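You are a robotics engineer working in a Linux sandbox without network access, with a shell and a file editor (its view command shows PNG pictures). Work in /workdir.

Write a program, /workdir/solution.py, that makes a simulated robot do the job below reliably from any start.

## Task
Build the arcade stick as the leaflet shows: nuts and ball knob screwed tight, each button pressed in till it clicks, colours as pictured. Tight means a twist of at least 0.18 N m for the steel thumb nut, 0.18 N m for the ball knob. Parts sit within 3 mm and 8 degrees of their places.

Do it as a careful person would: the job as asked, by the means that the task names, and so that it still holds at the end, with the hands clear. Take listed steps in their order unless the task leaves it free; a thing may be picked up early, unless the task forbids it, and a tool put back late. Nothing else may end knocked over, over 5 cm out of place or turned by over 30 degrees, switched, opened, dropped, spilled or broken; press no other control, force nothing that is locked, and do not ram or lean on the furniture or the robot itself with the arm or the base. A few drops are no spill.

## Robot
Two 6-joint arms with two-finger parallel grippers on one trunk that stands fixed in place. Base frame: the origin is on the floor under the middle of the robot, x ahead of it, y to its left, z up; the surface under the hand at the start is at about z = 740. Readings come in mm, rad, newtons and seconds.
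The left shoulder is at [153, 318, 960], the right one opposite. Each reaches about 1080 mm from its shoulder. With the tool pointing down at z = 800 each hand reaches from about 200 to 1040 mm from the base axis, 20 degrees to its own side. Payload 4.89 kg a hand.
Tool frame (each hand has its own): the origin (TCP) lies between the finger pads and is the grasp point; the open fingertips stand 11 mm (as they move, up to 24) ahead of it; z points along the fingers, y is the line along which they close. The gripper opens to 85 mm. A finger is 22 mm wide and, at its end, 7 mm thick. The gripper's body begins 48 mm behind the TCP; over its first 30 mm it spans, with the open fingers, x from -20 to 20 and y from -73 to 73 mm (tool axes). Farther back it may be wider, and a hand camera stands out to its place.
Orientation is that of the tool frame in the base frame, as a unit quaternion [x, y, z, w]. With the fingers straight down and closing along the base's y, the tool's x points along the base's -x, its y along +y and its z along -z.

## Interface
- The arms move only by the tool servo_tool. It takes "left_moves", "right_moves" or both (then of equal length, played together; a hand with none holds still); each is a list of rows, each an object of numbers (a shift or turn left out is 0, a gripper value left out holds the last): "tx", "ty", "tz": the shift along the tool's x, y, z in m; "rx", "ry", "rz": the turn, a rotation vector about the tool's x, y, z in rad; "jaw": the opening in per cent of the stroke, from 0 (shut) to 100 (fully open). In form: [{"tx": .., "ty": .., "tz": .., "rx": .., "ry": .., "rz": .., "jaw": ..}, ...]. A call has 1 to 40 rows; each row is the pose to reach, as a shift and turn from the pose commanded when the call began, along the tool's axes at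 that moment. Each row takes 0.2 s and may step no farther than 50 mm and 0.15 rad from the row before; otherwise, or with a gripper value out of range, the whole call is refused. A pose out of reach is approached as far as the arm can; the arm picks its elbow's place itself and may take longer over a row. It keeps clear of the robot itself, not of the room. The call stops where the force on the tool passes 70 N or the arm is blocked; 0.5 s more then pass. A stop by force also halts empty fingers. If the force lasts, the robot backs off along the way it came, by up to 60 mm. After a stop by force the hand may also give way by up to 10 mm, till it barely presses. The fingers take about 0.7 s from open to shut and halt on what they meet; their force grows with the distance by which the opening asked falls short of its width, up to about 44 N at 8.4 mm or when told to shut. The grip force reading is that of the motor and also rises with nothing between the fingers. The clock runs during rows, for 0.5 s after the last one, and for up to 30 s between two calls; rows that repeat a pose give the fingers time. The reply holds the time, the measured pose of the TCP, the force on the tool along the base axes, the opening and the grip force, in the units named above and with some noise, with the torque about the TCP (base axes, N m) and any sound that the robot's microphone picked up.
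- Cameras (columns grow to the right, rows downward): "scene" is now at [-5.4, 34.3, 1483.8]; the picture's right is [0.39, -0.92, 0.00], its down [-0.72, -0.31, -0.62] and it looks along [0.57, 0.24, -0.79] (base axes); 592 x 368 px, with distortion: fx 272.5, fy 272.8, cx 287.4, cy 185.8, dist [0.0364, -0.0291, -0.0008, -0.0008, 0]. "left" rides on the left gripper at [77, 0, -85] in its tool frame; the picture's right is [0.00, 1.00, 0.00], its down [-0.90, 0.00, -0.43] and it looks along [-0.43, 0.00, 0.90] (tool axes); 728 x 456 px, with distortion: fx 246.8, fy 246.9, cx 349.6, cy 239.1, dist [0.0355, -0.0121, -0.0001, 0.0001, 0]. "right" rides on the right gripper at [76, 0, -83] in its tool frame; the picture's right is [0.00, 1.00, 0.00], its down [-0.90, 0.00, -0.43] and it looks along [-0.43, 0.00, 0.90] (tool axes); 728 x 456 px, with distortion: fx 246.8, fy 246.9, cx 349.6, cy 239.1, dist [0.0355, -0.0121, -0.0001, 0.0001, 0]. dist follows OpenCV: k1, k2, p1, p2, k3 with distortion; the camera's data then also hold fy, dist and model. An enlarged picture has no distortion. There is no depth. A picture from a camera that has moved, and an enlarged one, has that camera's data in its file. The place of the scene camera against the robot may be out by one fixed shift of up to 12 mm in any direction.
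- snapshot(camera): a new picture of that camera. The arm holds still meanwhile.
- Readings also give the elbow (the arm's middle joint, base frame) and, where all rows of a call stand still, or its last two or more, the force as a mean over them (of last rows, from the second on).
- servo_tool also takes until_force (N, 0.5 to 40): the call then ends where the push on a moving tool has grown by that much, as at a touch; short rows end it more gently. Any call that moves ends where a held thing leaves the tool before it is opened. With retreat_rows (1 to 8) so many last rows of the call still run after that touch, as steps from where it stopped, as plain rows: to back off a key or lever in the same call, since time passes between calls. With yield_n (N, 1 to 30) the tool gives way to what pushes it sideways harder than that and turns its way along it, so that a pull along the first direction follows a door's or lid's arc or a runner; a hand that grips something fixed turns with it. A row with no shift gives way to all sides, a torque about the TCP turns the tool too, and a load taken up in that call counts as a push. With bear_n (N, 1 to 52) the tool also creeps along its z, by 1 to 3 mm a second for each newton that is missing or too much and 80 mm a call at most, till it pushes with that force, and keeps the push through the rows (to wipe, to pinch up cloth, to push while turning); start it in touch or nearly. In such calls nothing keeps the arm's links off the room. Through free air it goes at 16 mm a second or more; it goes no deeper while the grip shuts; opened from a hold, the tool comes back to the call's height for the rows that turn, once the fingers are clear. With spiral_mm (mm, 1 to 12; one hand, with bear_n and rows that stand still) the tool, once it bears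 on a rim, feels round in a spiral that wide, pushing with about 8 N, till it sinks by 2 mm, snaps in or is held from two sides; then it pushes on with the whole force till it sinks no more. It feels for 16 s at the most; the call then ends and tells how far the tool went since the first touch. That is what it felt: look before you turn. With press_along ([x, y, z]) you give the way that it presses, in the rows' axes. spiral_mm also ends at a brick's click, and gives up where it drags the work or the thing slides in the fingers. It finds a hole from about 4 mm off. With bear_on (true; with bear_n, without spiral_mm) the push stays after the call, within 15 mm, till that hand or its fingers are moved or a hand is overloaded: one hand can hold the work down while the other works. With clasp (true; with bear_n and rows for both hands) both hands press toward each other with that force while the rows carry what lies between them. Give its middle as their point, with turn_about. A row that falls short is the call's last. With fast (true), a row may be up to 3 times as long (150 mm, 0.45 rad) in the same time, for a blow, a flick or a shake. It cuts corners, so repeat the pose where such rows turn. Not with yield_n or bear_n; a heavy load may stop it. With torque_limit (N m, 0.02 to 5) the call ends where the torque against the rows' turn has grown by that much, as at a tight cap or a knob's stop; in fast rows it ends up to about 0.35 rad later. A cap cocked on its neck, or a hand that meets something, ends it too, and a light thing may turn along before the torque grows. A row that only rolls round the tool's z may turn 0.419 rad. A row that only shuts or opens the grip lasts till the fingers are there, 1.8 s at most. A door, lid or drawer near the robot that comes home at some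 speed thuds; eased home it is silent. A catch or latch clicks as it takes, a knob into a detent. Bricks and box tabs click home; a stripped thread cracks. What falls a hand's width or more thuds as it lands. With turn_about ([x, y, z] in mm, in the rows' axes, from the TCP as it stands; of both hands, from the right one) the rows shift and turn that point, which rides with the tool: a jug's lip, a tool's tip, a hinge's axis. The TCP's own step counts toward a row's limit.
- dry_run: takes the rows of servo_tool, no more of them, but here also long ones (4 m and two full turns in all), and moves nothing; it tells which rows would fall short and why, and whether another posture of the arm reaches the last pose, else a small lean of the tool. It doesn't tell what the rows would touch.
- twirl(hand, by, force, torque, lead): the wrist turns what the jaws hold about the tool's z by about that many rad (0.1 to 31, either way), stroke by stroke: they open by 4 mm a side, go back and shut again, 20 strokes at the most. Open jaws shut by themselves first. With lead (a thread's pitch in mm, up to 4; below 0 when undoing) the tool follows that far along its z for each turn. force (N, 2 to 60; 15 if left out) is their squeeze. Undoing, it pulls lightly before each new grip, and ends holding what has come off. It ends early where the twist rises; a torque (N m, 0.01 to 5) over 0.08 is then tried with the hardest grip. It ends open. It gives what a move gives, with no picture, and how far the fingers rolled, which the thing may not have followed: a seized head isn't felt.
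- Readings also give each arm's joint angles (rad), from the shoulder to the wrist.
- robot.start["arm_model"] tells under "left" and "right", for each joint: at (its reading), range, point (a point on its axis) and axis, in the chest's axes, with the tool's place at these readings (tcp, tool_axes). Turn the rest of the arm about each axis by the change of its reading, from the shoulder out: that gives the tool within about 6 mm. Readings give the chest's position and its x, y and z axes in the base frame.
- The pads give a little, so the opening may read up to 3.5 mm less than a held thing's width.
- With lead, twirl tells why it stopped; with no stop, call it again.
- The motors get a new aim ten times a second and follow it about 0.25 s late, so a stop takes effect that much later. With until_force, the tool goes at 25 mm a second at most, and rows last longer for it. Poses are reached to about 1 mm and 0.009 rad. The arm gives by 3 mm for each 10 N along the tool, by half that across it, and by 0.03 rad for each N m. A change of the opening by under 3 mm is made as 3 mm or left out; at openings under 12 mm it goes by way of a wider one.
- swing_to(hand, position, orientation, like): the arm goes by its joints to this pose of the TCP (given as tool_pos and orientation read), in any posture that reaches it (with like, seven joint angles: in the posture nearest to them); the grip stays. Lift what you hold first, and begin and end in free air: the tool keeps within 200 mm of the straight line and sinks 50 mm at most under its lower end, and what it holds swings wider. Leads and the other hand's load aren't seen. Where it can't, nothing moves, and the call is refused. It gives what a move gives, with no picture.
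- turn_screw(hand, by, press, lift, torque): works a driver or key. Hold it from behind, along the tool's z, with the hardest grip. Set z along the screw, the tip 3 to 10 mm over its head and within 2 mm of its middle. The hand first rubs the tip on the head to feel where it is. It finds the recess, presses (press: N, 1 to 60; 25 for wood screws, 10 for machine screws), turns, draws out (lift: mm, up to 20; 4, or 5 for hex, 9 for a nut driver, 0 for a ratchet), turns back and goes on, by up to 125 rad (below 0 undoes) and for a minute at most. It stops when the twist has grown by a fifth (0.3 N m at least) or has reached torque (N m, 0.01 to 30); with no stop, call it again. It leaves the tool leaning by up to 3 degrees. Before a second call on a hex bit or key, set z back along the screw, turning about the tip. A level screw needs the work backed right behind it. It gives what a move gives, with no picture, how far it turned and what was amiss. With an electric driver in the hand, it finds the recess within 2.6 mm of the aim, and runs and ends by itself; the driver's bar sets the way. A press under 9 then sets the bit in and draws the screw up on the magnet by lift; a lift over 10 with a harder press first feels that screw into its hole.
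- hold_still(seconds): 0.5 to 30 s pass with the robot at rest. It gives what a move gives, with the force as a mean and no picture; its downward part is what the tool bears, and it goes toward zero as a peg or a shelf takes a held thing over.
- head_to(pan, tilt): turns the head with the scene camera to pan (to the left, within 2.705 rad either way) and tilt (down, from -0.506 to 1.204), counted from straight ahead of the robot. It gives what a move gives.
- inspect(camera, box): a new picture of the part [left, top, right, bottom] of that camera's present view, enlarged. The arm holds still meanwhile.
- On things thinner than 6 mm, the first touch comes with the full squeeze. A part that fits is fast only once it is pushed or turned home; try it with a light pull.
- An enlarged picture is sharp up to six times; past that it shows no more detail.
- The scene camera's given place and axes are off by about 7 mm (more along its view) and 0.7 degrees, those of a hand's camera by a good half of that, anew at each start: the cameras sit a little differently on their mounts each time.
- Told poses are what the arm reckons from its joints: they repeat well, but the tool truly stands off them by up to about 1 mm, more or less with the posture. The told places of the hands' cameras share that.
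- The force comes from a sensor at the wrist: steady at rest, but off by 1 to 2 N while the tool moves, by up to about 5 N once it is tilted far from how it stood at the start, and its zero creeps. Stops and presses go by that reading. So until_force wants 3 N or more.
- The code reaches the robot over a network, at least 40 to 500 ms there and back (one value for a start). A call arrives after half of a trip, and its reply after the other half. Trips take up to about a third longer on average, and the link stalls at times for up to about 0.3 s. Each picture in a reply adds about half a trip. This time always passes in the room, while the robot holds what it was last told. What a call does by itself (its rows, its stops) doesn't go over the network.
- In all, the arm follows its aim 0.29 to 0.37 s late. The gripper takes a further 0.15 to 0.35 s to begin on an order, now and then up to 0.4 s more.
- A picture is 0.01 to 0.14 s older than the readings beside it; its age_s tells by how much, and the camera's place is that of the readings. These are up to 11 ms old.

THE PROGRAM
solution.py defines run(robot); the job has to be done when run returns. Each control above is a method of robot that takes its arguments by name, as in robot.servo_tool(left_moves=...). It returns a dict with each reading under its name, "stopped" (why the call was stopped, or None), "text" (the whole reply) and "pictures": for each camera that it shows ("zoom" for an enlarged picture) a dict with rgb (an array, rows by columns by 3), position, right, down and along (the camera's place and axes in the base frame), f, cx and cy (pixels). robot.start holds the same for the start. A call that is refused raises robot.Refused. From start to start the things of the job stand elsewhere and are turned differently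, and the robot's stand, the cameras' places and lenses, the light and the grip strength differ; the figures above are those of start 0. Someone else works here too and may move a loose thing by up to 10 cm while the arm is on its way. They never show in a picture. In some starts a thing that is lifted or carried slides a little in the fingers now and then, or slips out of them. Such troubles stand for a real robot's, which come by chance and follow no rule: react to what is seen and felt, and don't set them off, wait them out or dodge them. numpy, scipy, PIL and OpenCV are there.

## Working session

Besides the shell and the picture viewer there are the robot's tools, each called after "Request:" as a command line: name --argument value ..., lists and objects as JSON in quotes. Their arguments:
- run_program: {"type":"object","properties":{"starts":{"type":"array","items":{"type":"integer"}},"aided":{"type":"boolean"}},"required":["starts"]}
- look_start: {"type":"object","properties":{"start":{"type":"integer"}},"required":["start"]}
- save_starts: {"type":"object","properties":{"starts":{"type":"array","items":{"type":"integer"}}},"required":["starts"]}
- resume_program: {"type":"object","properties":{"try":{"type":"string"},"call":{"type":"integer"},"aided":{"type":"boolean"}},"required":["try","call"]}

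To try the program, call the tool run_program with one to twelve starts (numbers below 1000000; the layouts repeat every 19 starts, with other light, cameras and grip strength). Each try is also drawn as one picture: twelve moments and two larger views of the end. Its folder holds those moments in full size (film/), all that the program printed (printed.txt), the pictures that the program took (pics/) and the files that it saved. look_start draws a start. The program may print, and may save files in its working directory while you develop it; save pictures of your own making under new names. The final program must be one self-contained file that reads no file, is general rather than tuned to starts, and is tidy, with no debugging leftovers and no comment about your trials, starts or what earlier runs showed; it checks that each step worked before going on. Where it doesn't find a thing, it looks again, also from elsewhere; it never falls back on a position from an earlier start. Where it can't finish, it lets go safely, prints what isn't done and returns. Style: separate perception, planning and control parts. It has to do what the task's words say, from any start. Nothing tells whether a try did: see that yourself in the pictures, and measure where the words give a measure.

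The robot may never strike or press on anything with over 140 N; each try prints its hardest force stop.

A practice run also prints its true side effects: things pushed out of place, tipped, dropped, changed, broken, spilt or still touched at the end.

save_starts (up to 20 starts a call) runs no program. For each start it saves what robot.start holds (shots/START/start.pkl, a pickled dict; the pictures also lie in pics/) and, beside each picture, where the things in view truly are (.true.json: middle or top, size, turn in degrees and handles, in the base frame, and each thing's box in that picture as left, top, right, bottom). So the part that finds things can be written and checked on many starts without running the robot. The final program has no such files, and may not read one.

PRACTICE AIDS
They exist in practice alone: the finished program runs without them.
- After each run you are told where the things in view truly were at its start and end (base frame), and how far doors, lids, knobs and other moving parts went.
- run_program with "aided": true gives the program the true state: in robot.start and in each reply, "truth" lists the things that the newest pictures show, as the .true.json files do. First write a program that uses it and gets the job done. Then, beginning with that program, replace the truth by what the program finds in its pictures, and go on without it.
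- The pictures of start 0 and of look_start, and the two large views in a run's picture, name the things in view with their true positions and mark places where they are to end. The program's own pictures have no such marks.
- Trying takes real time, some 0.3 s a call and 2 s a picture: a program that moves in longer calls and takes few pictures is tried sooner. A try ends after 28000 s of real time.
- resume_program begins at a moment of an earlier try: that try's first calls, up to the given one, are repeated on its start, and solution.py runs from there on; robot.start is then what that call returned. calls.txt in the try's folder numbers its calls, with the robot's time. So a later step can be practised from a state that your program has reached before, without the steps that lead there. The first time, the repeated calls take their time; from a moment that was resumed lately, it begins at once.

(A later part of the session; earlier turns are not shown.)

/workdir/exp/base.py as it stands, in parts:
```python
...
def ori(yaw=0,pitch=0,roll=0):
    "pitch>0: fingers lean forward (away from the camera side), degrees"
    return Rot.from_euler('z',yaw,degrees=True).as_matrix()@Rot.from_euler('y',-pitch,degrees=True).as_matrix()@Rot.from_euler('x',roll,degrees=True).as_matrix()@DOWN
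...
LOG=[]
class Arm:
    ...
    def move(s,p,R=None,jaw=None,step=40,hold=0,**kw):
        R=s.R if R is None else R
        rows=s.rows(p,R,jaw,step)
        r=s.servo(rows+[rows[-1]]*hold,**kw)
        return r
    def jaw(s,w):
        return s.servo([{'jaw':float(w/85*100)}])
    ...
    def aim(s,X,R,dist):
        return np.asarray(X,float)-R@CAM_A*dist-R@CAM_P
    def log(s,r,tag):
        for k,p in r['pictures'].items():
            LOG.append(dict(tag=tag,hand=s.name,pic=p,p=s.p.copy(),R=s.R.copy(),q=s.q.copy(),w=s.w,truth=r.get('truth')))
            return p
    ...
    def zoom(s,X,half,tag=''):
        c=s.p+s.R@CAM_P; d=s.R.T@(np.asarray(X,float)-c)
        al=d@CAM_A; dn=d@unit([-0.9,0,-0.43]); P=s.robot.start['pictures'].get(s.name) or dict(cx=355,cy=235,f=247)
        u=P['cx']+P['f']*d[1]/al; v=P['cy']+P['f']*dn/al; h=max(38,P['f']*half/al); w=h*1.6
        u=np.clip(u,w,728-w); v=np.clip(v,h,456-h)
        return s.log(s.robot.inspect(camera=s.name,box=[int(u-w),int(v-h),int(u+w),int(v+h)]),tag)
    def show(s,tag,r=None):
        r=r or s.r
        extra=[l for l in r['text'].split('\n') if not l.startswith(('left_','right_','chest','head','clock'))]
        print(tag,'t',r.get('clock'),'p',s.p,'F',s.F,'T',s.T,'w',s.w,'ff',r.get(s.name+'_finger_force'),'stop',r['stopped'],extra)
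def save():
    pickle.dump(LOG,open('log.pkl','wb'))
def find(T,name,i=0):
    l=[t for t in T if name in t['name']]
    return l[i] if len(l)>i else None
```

View /workdir/tmp/a.png

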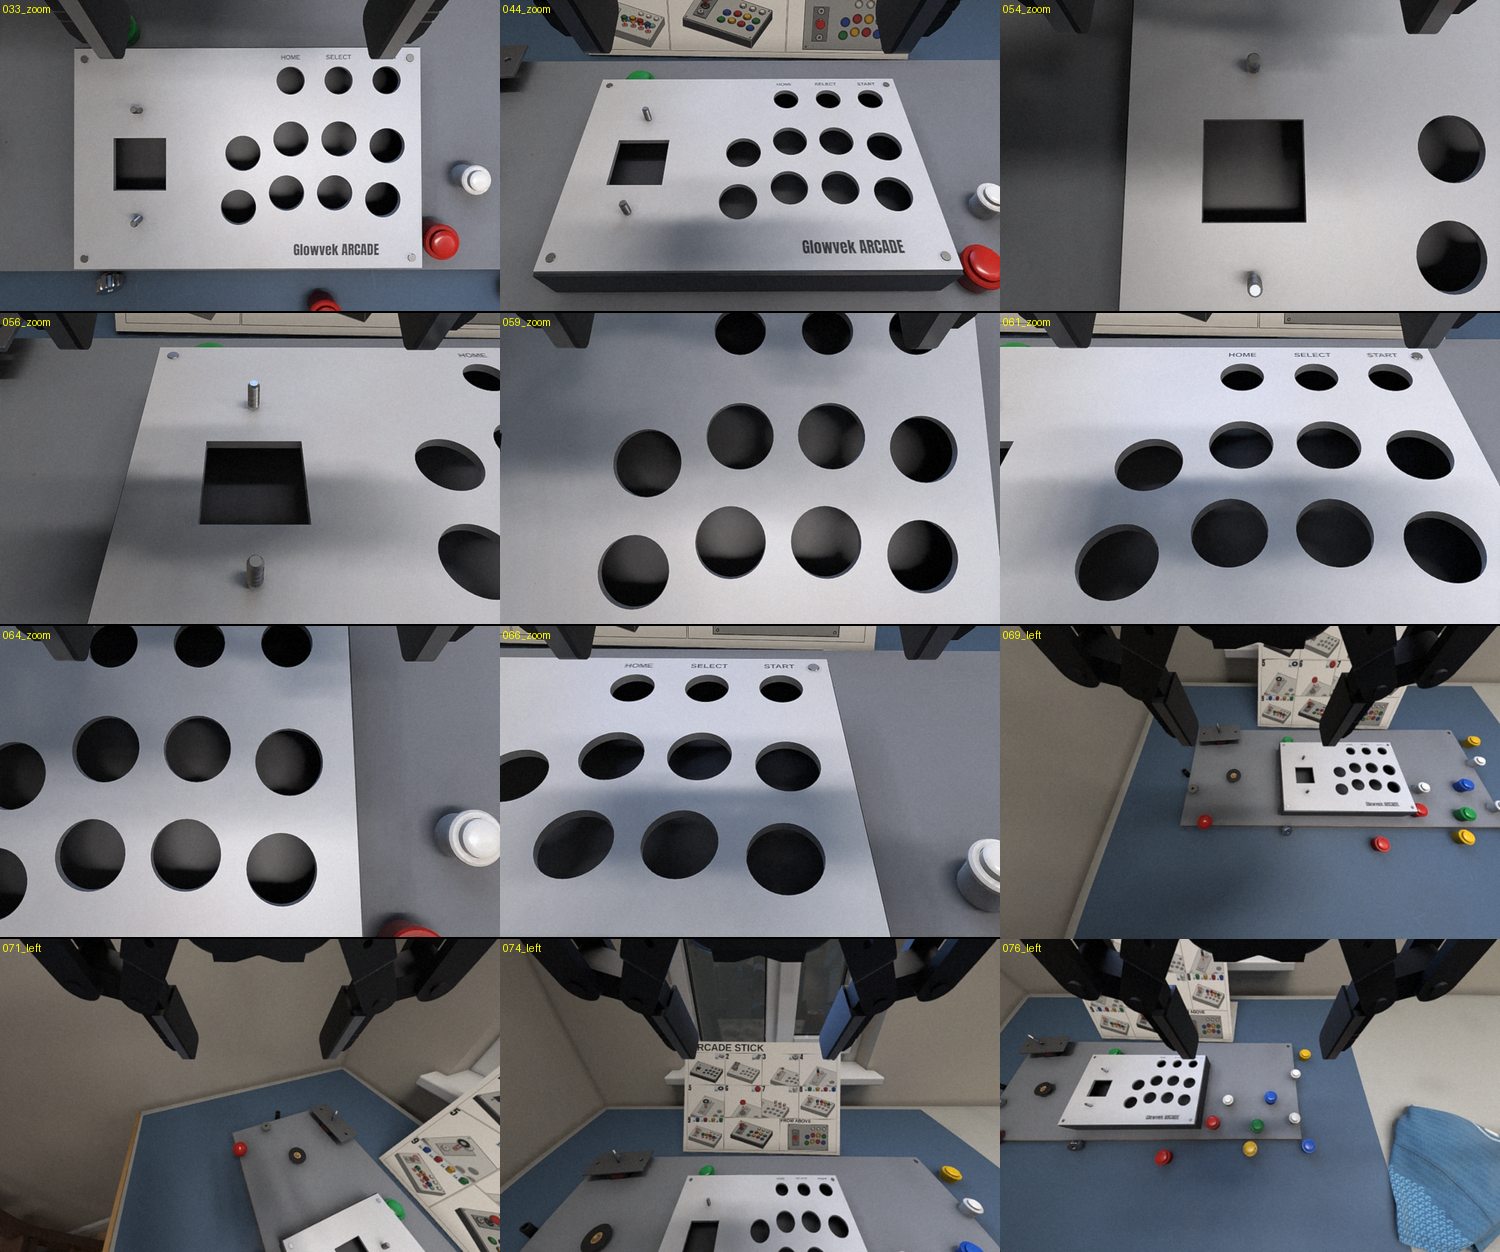

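```bash
cd /workdir; cat > tmp/h.py <<'E'
import pickle,numpy as np,cv2
from scipy.optimize import least_squares
from scipy.spatial.transform import Rotation as Rot
from scipy.ndimage import map_coordinates, gaussian_filter
np.set_printoptions(precision=2,suppress=True,linewidth=160)
L=pickle.load(open('runs/006_start2/log.pkl','rb'))
def axes(p): return np.stack([p['right'],p['down'],p['along']],1)
def ortho(p,z,x0,x1,y0,y1,res):
    xs=np.arange(x1,x0,-res); ys=np.arange(y1,y0,-res)
    Y,X=np.meshgrid(ys,xs); d=(np.stack([X,Y,X*0+z],-1)-p['position'])@axes(p)
    a=d[...,0]/d[...,2]; b=d[...,1]/d[...,2]
    if 'dist' in p:
        r2=a*a+b*b; k=1+p['dist'][0]*r2+p['dist'][1]*r2*r2; k[r2>3.2]=100; a=a*k;b=b*k
    a[d[...,2]<0]=99
    im=cv2.remap(p['rgb'],(p['cx']+p['f']*a).astype('f4'),(p['cy']+p['f']*b).astype('f4'),cv2.INTER_LINEAR)
    return im
if __name__=='__main__':
    outs=[]
    for e in L[-4:]:
        im=ortho(e['pic'],740,150,1150,-400,1100,2)
        for x in range(200,1150,100): im[(1150-x)//2,::3]=255; cv2.putText(im,str(x),(0,(1150-x)//2),0,0.4,(255,255,0))
        for y in range(-300,1100,100): im[::3,(1100-y)//2]=255; cv2.putText(im,str(y),((1100-y)//2,10),0,0.4,(255,255,0))
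        outs.append(im)
    cv2.imwrite('tmp/a.png',np.vstack([np.hstack(outs[:2]),np.hstack(outs[2:])])[...,::-1])
    p=L[9]['pic']; im=ortho(p,801,490,730,220,570,0.25); g=cv2.cvtColor(im,cv2.COLOR_RGB2GRAY)
    n,lab,st,c=cv2.connectedComponentsWithStats((g<110).astype('u1'))
    for s,cc in zip(st,c):
        if 100<s[4]<60000: print('u %.1f v %.1f'%(394-(570-cc[0]*.25), 730-cc[1]*.25-611), s[2:4]*.25)
    for e in L[9:23]:
        p=e['pic']; print((p['position']-e['p'])@e['R'], np.degrees(Rot.from_matrix(e['R'].T@axes(p)).as_rotvec()), p['f'])
E
python3 tmp/h.py
```

```text
u -140.7 v 84.1 [7.5 7.5]
u 37.1 v 64.3 [24. 24.]
u 78.4 v 64.2 [23.75 24.  ]
u 119.6 v 64.1 [24.  23.5]
u -95.6 v 39.5 [11.    6.75]
u 37.0 v 14.0 [29.75 29.75]
u 78.3 v 13.9 [29.75 30.  ]
u 119.5 v 7.8 [29.75 29.5 ]
u -4.4 v 2.0 [30.   29.75]
u -93.3 v -6.8 [45.25 45.5 ]
u 170.5 v -16.5 [ 8.75 23.  ]
u 32.9 v -32.3 [30.   29.75]
u 74.2 v -32.4 [30.   29.75]
u 115.3 v -38.4 [29.75 29.75]
u -8.5 v -44.3 [29.75 30.  ]
u 159.9 v -70.2 [25.25 50.  ]
u -96.1 v -55.1 [10.75 12.  ]
u 82.2 v -80.8 [4.25 9.25]
u 87.7 v -80.4 [4.   9.25]
u 92.9 v -80.9 [4.   9.25]
u 41.0 v -81.0 [4.25 9.  ]
u 45.2 v -80.8 [1.25 9.  ]
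u 73.7 v -81.2 [4.5 9. ]
u 98.5 v -81.0 [4.25 9.  ]
u 104.1 v -80.9 [4. 9.]
u 109.1 v -80.8 [3.25 9.  ]
u 49.5 v -81.6 [4.25 7.75]
u 56.4 v -81.6 [6.5  7.75]
u 68.1 v -81.5 [4.25 7.75]
u 62.9 v -81.6 [4.  7.5]
u -141.1 v -87.7 [6.75 7.  ]
[ 76.21  -0.04 -83.65] [-19.96 -20.12  88.46] 478.5
[ 76.43  -0.22 -84.02] [-19.96 -19.85  88.53] 478.5
[ 76.38   0.17 -83.57] [-19.99 -19.93  88.43] 480.3
[ 76.82   0.03 -83.56] [-20.04 -19.95  88.43] 478.5
[ 76.87   0.12 -83.64] [-19.86 -20.07  88.41] 529.6
[ 77.06  -0.14 -83.63] [-19.9  -19.97  88.45] 529.6
[ 76.8    0.1  -83.79] [-20.04 -20.1   88.32] 529.6
[ 76.     0.06 -83.83] [-19.99 -20.03  88.48] 529.6
[ 76.45  -0.12 -83.6 ] [-19.9  -20.15  88.62] 618.7
[ 77.    -0.1  -83.96] [-19.79 -20.03  88.46] 612.0
[ 76.86  -0.53 -83.6 ] [-19.95 -20.1   88.48] 618.7
[ 77.    -0.04 -83.57] [-19.86 -20.09  88.43] 615.5
[ 76.54   0.03 -83.58] [-19.9  -20.18  88.37] 615.5
[ 77.12  -0.01 -83.9 ] [-19.81 -20.06  88.4 ] 615.5
```

View /workdir/tmp/a.png

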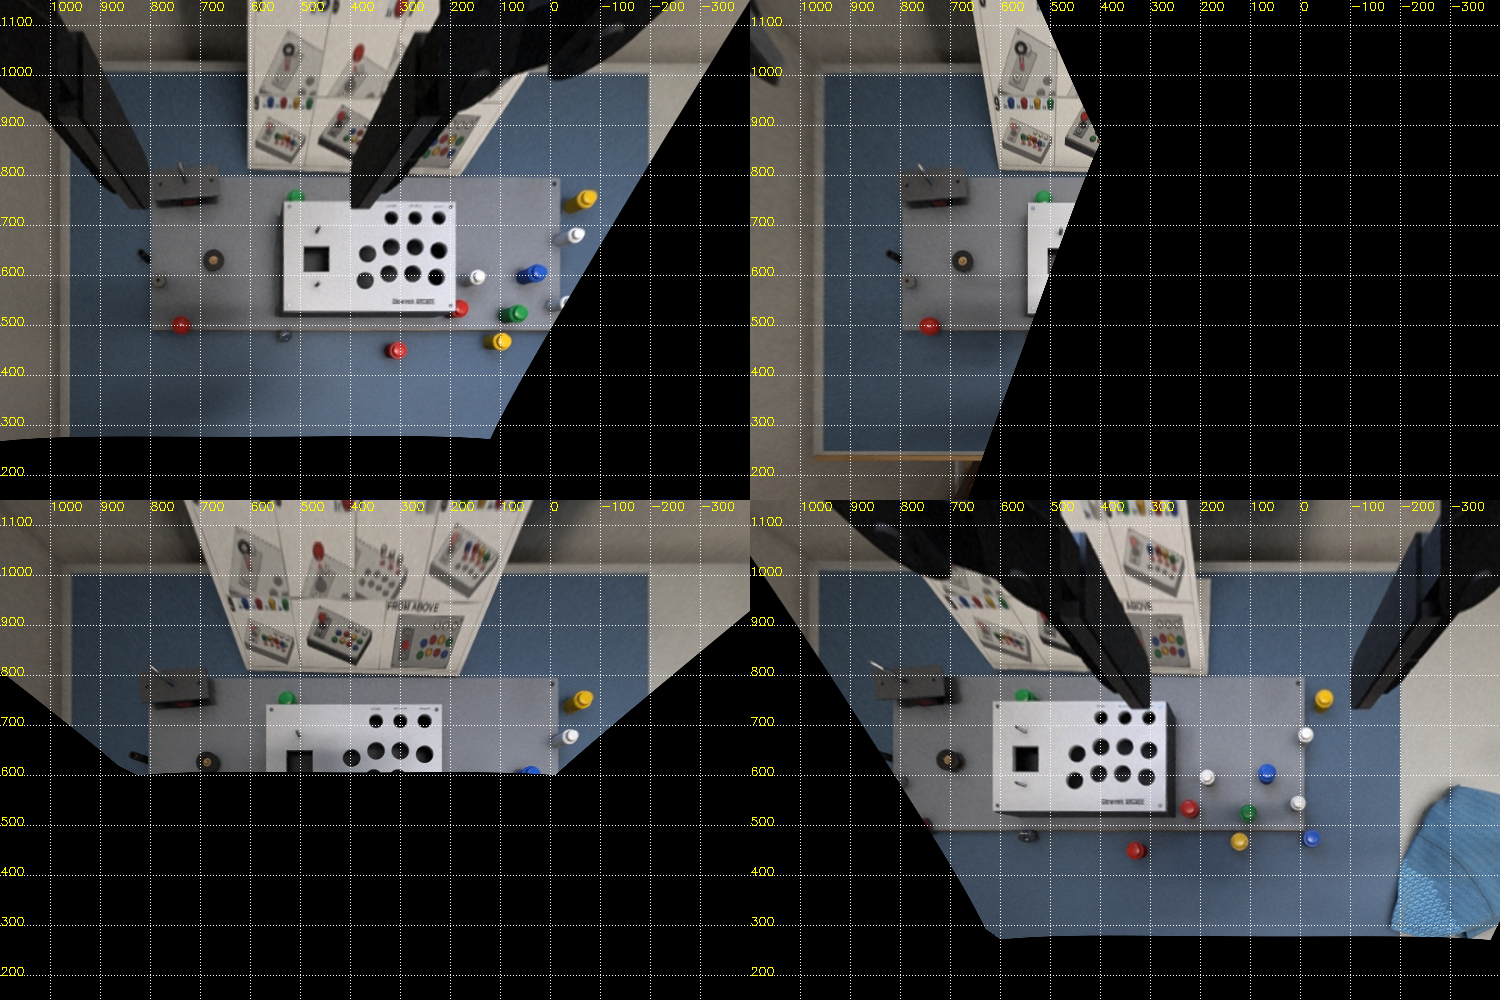

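```bash
cd /workdir
cat > tmp/ba.py <<'E'
import pickle,numpy as np,cv2
from scipy.optimize import least_squares
from scipy.spatial.transform import Rotation as Rot
from scipy.ndimage import map_coordinates, gaussian_filter
np.set_printoptions(precision=3,suppress=True,linewidth=160)
L=pickle.load(open('runs/006_start2/log.pkl','rb'))[9:23]
def axes(p):
    U,_,V=np.linalg.svd(np.stack([p['right'],p['down'],p['along']],1)); return U@V
H=np.array([[37,64,12],[78.4,64,12],[119.6,64,12],[-4.4,2,15],[37,14,15],[78.3,14,15],[119.5,8,15],[-8.5,-44.3,15],[32.9,-32.3,15],[74.2,-32.3,15],[115.3,-38.4,15]],float)+[0.5,0,0]
W=np.array([-115.5,-70.5,-29.5,16, -149,150,-95,95.])
def model(H,W):
    a=np.arange(32)*2*np.pi/32; P=[];N=[]
    for u,v,r in H:
        n=np.stack([np.cos(a),np.sin(a),0*a],1); P.append(n*r+[u,v,0]); N.append(n)
    s=np.linspace(.1,.9,16)
    for (u0,u1,v0,v1),sg in ((W[:4],1),(W[4:],-1)):
        for u,d in((u0,-1),(u1,1)): P.append(np.stack([0*s+u,v0+(v1-v0)*s,0*s],1)); N.append(np.tile([d*sg,0,0.],(16,1)))
        for v,d in((v0,-1),(v1,1)): P.append(np.stack([u0+(u1-u0)*s,0*s+v,0*s],1)); N.append(np.tile([0,d*sg,0.],(16,1)))
    return np.vstack(P),np.vstack(N)
R0=Rot.from_euler('z',-90,degrees=True).as_matrix()
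def unpack(x): return x[:6],x[6:12],H+x[12:45].reshape(-1,3),W+x[45:53],x[53],x[54:].reshape(-1,6)
def proj(x,i,P):
    c,k,_,_,df,pv=unpack(x); p=L[i]['pic']
    X=P@(Rot.from_rotvec(c[3:]/100).as_matrix()@R0).T+[611,394,801]+c[:3]
    A=axes(p); pos=p['position']+A@k[:3]+pv[i,:3]; A=Rot.from_rotvec(pv[i,3:]/1000).as_matrix()@A@Rot.from_rotvec(k[3:]/100).as_matrix()
    d=(X-pos)@A; return d[:,:2]/d[:,2:]*p['f']*(1+df/1000)+[p['cx'],p['cy']],d[:,2]/p['f']
G=[gaussian_filter(e['pic']['rgb'].astype(float).mean(2),0.8) for e in L]
for free,FF in ((0.01,0.01),(0.5,0.01),(0.5,5)):
  x=np.zeros(54+6*len(L))
  for rad in (14,8,4,3):
    P,N=model(*unpack(x)[2:4]); obs=[]
    for i in range(len(L)):
        q,_=proj(x,i,P); t=proj(x,i,P+np.cross(N,[0,0,1.])*.1)[0]-q; n=np.stack([t[:,1],-t[:,0]],1); n/=np.linalg.norm(n,axis=1)[:,None]
        n*=np.sign(((proj(x,i,P+N*.1)[0]-q)*n).sum(1))[:,None]
        s=np.arange(-rad-1,rad+1.1,.5); S=q[:,None]+s[None,:,None]*n[:,None]
        pr=map_coordinates(G[i],[S[...,1],S[...,0]],order=1,cval=np.nan); g=pr[:,2:]-pr[:,:-2]; ok=~np.isnan(g).any(1); g=np.nan_to_num(g)
        j=g[:,1:-1].argmax(1)+1; I=np.arange(len(j)); a,b,c=g[I,j-1],g[I,j],g[I,j+1]
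        o=s[j+1]+.25*np.clip((a-c)/(a-2*b+c-1e-9),-2,2); ok&=b>8
        obs.append((ok,q+o[:,None]*n,n))
    def res(x,raw=False):
        P,_=model(*unpack(x)[2:4]); r=[]
        for i,(ok,e,n) in enumerate(obs):
            q,sc=proj(x,i,P[ok]); r.append(((q-e[ok])*n[ok]).sum(1)*sc)
        if raw: return r
        r=np.concatenate(r); r=np.sign(r)*np.sqrt(np.log1p((r/(rad*.06))**2))*rad*.06
        w=unpack(x)[3]
        return np.concatenate([r,x[54:]/free*.3,x[12:53]*(0.01 if rad<10 else 10),[10*(w[4]+w[5]),10*(w[6]+w[7]),x[53]/FF*.3]])
    x=least_squares(res,x,max_nfev=8,method='trf').x
  c,k,h,w,df,pv=unpack(x); print('free',free,'case',c,'cam',k,'df',df); print('res',np.array([np.median(abs(r)) for r in res(x,True)])); 
  if FF<1 and free>.1: print(h,w); print(pv)
E
time python3 tmp/ba.py
```

```text
free 0.01 case [-0.057 -0.456  0.19  -0.322 -0.051 -0.099] cam [-0.151  1.446  2.207 -0.091 -0.285 -0.129] df -0.0001262945583886499
res [0.065 0.21  0.087 0.053 0.055 0.177 0.11  0.232 0.083 0.059 0.094 0.039 0.133 0.076]
free 0.5 case [-0.005 -0.465  0.244 -0.236 -0.017 -0.22 ] cam [ 0.162  1.483  2.457 -0.075 -0.409 -0.03 ] df 2.2594866654364898e-05
res [0.05  0.052 0.054 0.046 0.05  0.047 0.061 0.057 0.053 0.051 0.067 0.035 0.07  0.035]
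[[ 36.959  65.849  11.886]
 [ 77.879  65.851  11.898]
 [118.795  65.851  11.881]
 [ -3.931   4.025  14.908]
 [ 36.973  15.992  14.91 ]
 [ 77.884  15.978  14.915]
 [118.792  10.008  14.892]
 [ -7.921 -41.853  14.923]
 [ 32.999 -29.881  14.923]
 [ 73.912 -29.887  14.926]
 [114.812 -35.866  14.907]] [-114.157  -69.398  -27.263   17.332 -147.714  147.714  -93.813   93.813]
[[-0.069  0.116 -0.13   0.064  0.046  0.127]
 [ 0.214 -0.124  0.121 -0.028 -0.172  0.254]
 [-0.104 -0.094  0.143 -0.006 -0.106 -0.03 ]
 [ 0.006  0.108  0.141 -0.025 -0.179 -0.111]
 [ 0.107  0.11  -0.068  0.219  0.052 -0.251]
 [-0.143  0.161  0.153  0.366  0.231 -0.208]
 [ 0.18   0.106 -0.315 -0.166  0.054  0.235]
 [ 0.157 -0.176 -0.299 -0.093 -0.056 -0.149]
 [-0.035 -0.141 -0.096 -0.049  0.039  0.066]
 [ 0.223 -0.183  0.004  0.031  0.162 -0.068]
 [-0.031  0.162 -0.05  -0.028 -0.053  0.109]
 [-0.117  0.029  0.104 -0.084 -0.041  0.041]
 [-0.304 -0.08   0.198  0.032  0.011  0.01 ]
 [-0.084  0.006  0.094 -0.111 -0.068  0.134]]
free 0.5 case [-0.008 -0.464  0.244 -0.236 -0.019 -0.221] cam [ 0.164  1.472  2.417 -0.078 -0.409 -0.03 ] df 0.2937640098047767
res [0.05  0.052 0.053 0.046 0.05  0.047 0.06  0.059 0.053 0.051 0.067 0.035 0.07  0.035]
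real	0m35.824s
user	0m54.257s
sys	0m0.344s
```

```bash
cd /workdir
cat > exp/e4.py <<'E'
def tip(w): return float(np.interp(w,[0,20,30,45,60,85],[24,24,23.5,22,19,11]))
def run(robot):
    T=robot.start['truth']
    L=Arm(robot,'left'); Rr=Arm(robot,'right')
    X=np.array([480,330,960.])
    Rs=ori(90,64.5)
    Rr.move([450,-150,1100]); far=Rr.aim(X+[0,0,-30],Rs,480); near=Rr.aim(X+[0,0,-30],Rs,230); Rr.move(far,Rs)
    for name,i,w,ztip,yaw,half in (('lever',0,54,775,4,60),('nut',1,26,757,0,20),('sleeve',0,14.5,757,0,22),('washer',0,40,761,0,24),('ball',0,35,760,0,24),('green',0,33,768,0,24),('white',0,27,768,0,22)):
        t=find(T,name,i); C=np.array(t['centre'])
        if name=='lever': yaw=t['yaw']+90
        for y,pitch in ((0,-10),(40,20)):
            R=ori(y,pitch); p=L.aim(C-R[:,0]*15,R,200 if pitch<0 else 220)
            L.move([L.p[0],L.p[1],max(L.p[2],900)]); L.move([p[0],p[1],max(p[2],900)],R); L.move(p,R,hold=1); L.zoom(C,half+6,name)
        R=ori(yaw); G=np.array([C[0],C[1],ztip+tip(w)])
        L.move([L.p[0],L.p[1],900]); L.move([C[0],C[1],900],R,jaw=w+14); L.move(G,R,hold=1)
        L.jaw(w-4); L.show(name+' grip')
        L.move(G+[0,0,100],R,step=20,hold=1); L.zoom(L.p+R[:,2]*25,half+6,name+'_hand')
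        L.move([G[0],G[1],960],R); L.move(X,ori(-90)); Rr.move(near,Rs)
        for yy in ((-90,0) if name=='lever' else (-90,)):
            L.move(X,ori(yy),hold=1); Rr.zoom(X+[0,0,-27],half,name+'_side'); LOG[-1]['other']=(L.p.copy(),L.R.copy(),L.w,L.q.copy())
        Rr.move(far,Rs); L.show(name+' held')
        L.move([G[0],G[1],960],R); L.move(G+[0,0,10],R); L.move(G+[0,0,.3],R,step=3); L.jaw(w+14); L.move([C[0],C[1],900],R); L.jaw(85)
    save()
E
cat exp/base.py exp/e4.py > solution.py
```

```text
(no output)
```

Request:
run_program --starts '[2]' --aided true

```text
start 2: the program ran to its end; ended at 316 s after 186 calls; force stops 0; side effects: none; picture: runs/007_start2/film.png
truly, at the start (base frame, mm): arcade stick case middle [611.0, 394.0, 785.0], turned -90.0 degrees; lever unit middle [753.0, 716.0, 788.0], turned 4.0 degrees; shaft sleeve middle [633.0, 804.0, 755.0], turned 82.0 degrees; dust washer middle [621.0, 669.0, 765.0], turned -90.0 degrees; steel thumb nut middle [480.0, 533.0, 752.0], turned -57.0 degrees; steel thumb nut middle [583.0, 773.0, 759.0], turned -99.0 degrees; ball knob middle [498.0, 729.0, 768.0], turned 37.0 degrees; blue arcade button middle [594.0, 69.0, 766.0], turned 165.0 degrees; red arcade button middle [451.0, 319.0, 754.0], turned -10.0 degrees; yellow arcade button middle [740.0, -40.0, 754.0], turned 6.0 degrees; green arcade button middle [519.0, 104.0, 766.0], turned -119.0 degrees; green arcade button middle [731.0, 516.0, 766.0], turned -159.0 degrees; yellow arcade button middle [468.0, 121.0, 754.0], turned -17.0 degrees; red arcade button middle [528.0, 213.0, 766.0], turned -88.0 degrees; blue arcade button middle [474.0, -17.0, 754.0], turned 129.0 degrees; small white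 button middle [586.0, 180.0, 766.0], turned -95.0 degrees
truly, at the end (base frame, mm): arcade stick case middle [611.0, 394.0, 785.0], turned -90.0 degrees; lever unit middle [752.0, 716.0, 788.0], turned 4.0 degrees; shaft sleeve middle [633.0, 804.0, 755.0], turned 81.0 degrees; dust washer middle [620.0, 670.0, 765.0], turned -90.0 degrees; steel thumb nut middle [480.0, 533.0, 752.0], turned -57.0 degrees; steel thumb nut middle [583.0, 774.0, 759.0], turned -98.0 degrees; ball knob middle [498.0, 730.0, 768.0], turned 38.0 degrees; blue arcade button middle [594.0, 69.0, 766.0], turned 165.0 degrees; red arcade button middle [451.0, 319.0, 754.0], turned -10.0 degrees; yellow arcade button middle [740.0, -40.0, 754.0], turned 6.0 degrees; green arcade button middle [519.0, 104.0, 766.0], turned -118.0 degrees; green arcade button middle [731.0, 516.0, 766.0], turned -159.0 degrees; yellow arcade button middle [468.0, 121.0, 754.0], turned -17.0 degrees; red arcade button middle [528.0, 213.0, 766.0], turned -88.0 degrees; blue arcade button middle [474.0, -17.0, 754.0], turned 129.0 degrees; small white button middle [586.0, 180.0, 766.0], turned -95.0 degrees
 -0.01  0.03] w 54.0 ff 22.3 stop None ["left joints allow a turn about the tool's z of: [4.014, -1.92]"]
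lever held t 38.2 p [588.4 489.4 961.1] F [-0.2  0.2 -1.9] T [-0.04 -0.02  0.  ] w 54.0 ff 22.8 stop None ['left hand out of reach, approached as far as the arm can: row 1 (row 1: joint 6 at its end (1 is at the shoulder); short by 9.0 mm and 0.14 rad)', "left joints allow a turn about the tool's z of: [6.109, 0.0]"]
nut grip t 71.8 p [582.9 773.2 781.3] F [-0.3  0.3  0.4] T [-0.06 -0.03  0.02] w 25.6 ff 17.7 stop None ["left joints allow a turn about the tool's z of: [2.094, -3.84]"]
nut held t 82.9 p [480.7 329.7 960. ] F [ 0.3  0.5 -0.7] T [-0.09  0.06  0.  ] w 25.6 ff 18.1 stop None ["left joints allow a turn about the tool's z of: [1.222, -4.712]"]
sleeve grip t 114.5 p [633.5 804.5 781.2] F [-0.1  0.   0.5] T [-0.01  0.    0.  ] w 14.8 ff 25.1 stop None ["left joints allow a turn about the tool's z of: [2.269, -3.84]"]
sleeve held t 125.7 p [480.5 330.4 960.2] F [-0.2  0.1  0. ] T [-0.03 -0.04 -0.01] w 14.8 ff 25.1 stop None ["left joints allow a turn about the tool's z of: [1.396, -4.712]"]
washer grip t 158.7 p [621.1 669.5 783.9] F [-0.2  0.1  0.8] T [-0.02 -0.02  0.02] w 40.0 ff 18.3 stop None ["left joints allow a turn about the tool's z of: [2.269, -3.665]"]
washer held t 169.8 p [479.5 329.7 959.5] F [0.2 0.4 0. ] T [-0.06  0.04  0.02] w 40.0 ff 17.8 stop None ["left joints allow a turn about the tool's z of: [1.396, -4.712]"]
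ball grip t 201.9 p [497.8 729.3 783.3] F [0.3 0.  0.5] T [-0.01  0.06  0.02] w 34.4 ff 17.3 stop None ["left joints allow a turn about the tool's z of: [2.094, -3.84]"]
ball held t 212.9 p [479.9 330.3 959.8] F [ 0.1  0.  -0.5] T [0.02 0.01 0.02] w 34.4 ff 17.8 stop None ["left joints allow a turn about the tool's z of: [1.222, -4.712]"]
green grip t 247.3 p [518.3 104.4 790.7] F [0.  0.2 0.4] T [-0.02  0.02  0.03] w 32.8 ff 21.2 stop None ["left joints allow a turn about the tool's z of: [3.316, -2.618]"]
green held t 258.6 p [480.2 329.7 960.6] F [0.  0.2 0.1] T [-0.05  0.01  0.02] w 32.8 ff 21.1 stop None ["left joints allow a turn about the tool's z of: [1.222, -4.712]"]
white grip t 290.1 p [585.9 179.9 792. ] F [-0.1  0.2  0.4] T [-0.04 -0.02  0.02] w 27.2 ff 18.0 stop None ["left joints allow a turn about the tool's z of: [3.142, -2.793]"]
white held t 301.3 p [479.9 329.9 959.6] F [0.4 0.5 0.1] T [-0.09  0.05  0.01] w 27.2 ff 18.0 stop None ["left joints allow a turn about the tool's z of: [1.222, -4.712]"]
```

```bash
cd /workdir; cat > tmp/g.py <<'E'
import pickle,numpy as np,cv2,glob
d=sorted(glob.glob('runs/*start2'))[-1]; print(d)
L=pickle.load(open(d+'/log.pkl','rb'))
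outs=[]
for i,e in enumerate(L):
    if 'other' not in e: continue
    p=e['pic']; P,R,w,q=e['other']
    ext=65 if 'lever' in e['tag'] else 25
    n=500
    a=np.linspace(-ext,ext,n); z0=(52 if ext==25 else 80); zz=np.linspace(z0-2*ext,z0,n)
    A,Z=np.meshgrid(a,zz)
    X=P+(A[...,None]+5.5)*np.array([1.,0,0])+(Z[...,None]+2)*R[:,2]
    d=X-p['position']; z=d@p['along']
    u=p['cx']+p['f']*(d@p['right'])/z; v=p['cy']+p['f']*(d@p['down'])/z
    im=cv2.remap(p['rgb'],u.astype('f4'),v.astype('f4'),cv2.INTER_LINEAR)
    im=(255*(im/255.)**0.6).astype('u1')
    st=5 if ext<=40 else 10
    for g in range(-400,401,st):
        x=int((g+ext)/(2*ext)*(n-1)); y=int((g-z0+2*ext)/(2*ext)*(n-1))
        if 0<=x<n: im[::5,x]=(255,255,0); cv2.putText(im,str(g),(x-8,n-3),0,0.3,(255,0,0))
        if 0<=y<n: im[y,::5]=(255,255,0); cv2.putText(im,str(g),(0,y),0,0.35,(255,0,0))
    cv2.putText(im,f"{e['tag']} {w}",(200,15),0,0.5,(255,0,0))
    outs.append(im)
outs.append(outs[0]*0)
M=np.vstack([np.hstack(outs[i:i+3]) for i in (0,3,6)])
cv2.imwrite('tmp/a.png',M[...,::-1])
E
python3 tmp/g.py
```

```text
runs/007_start2
```

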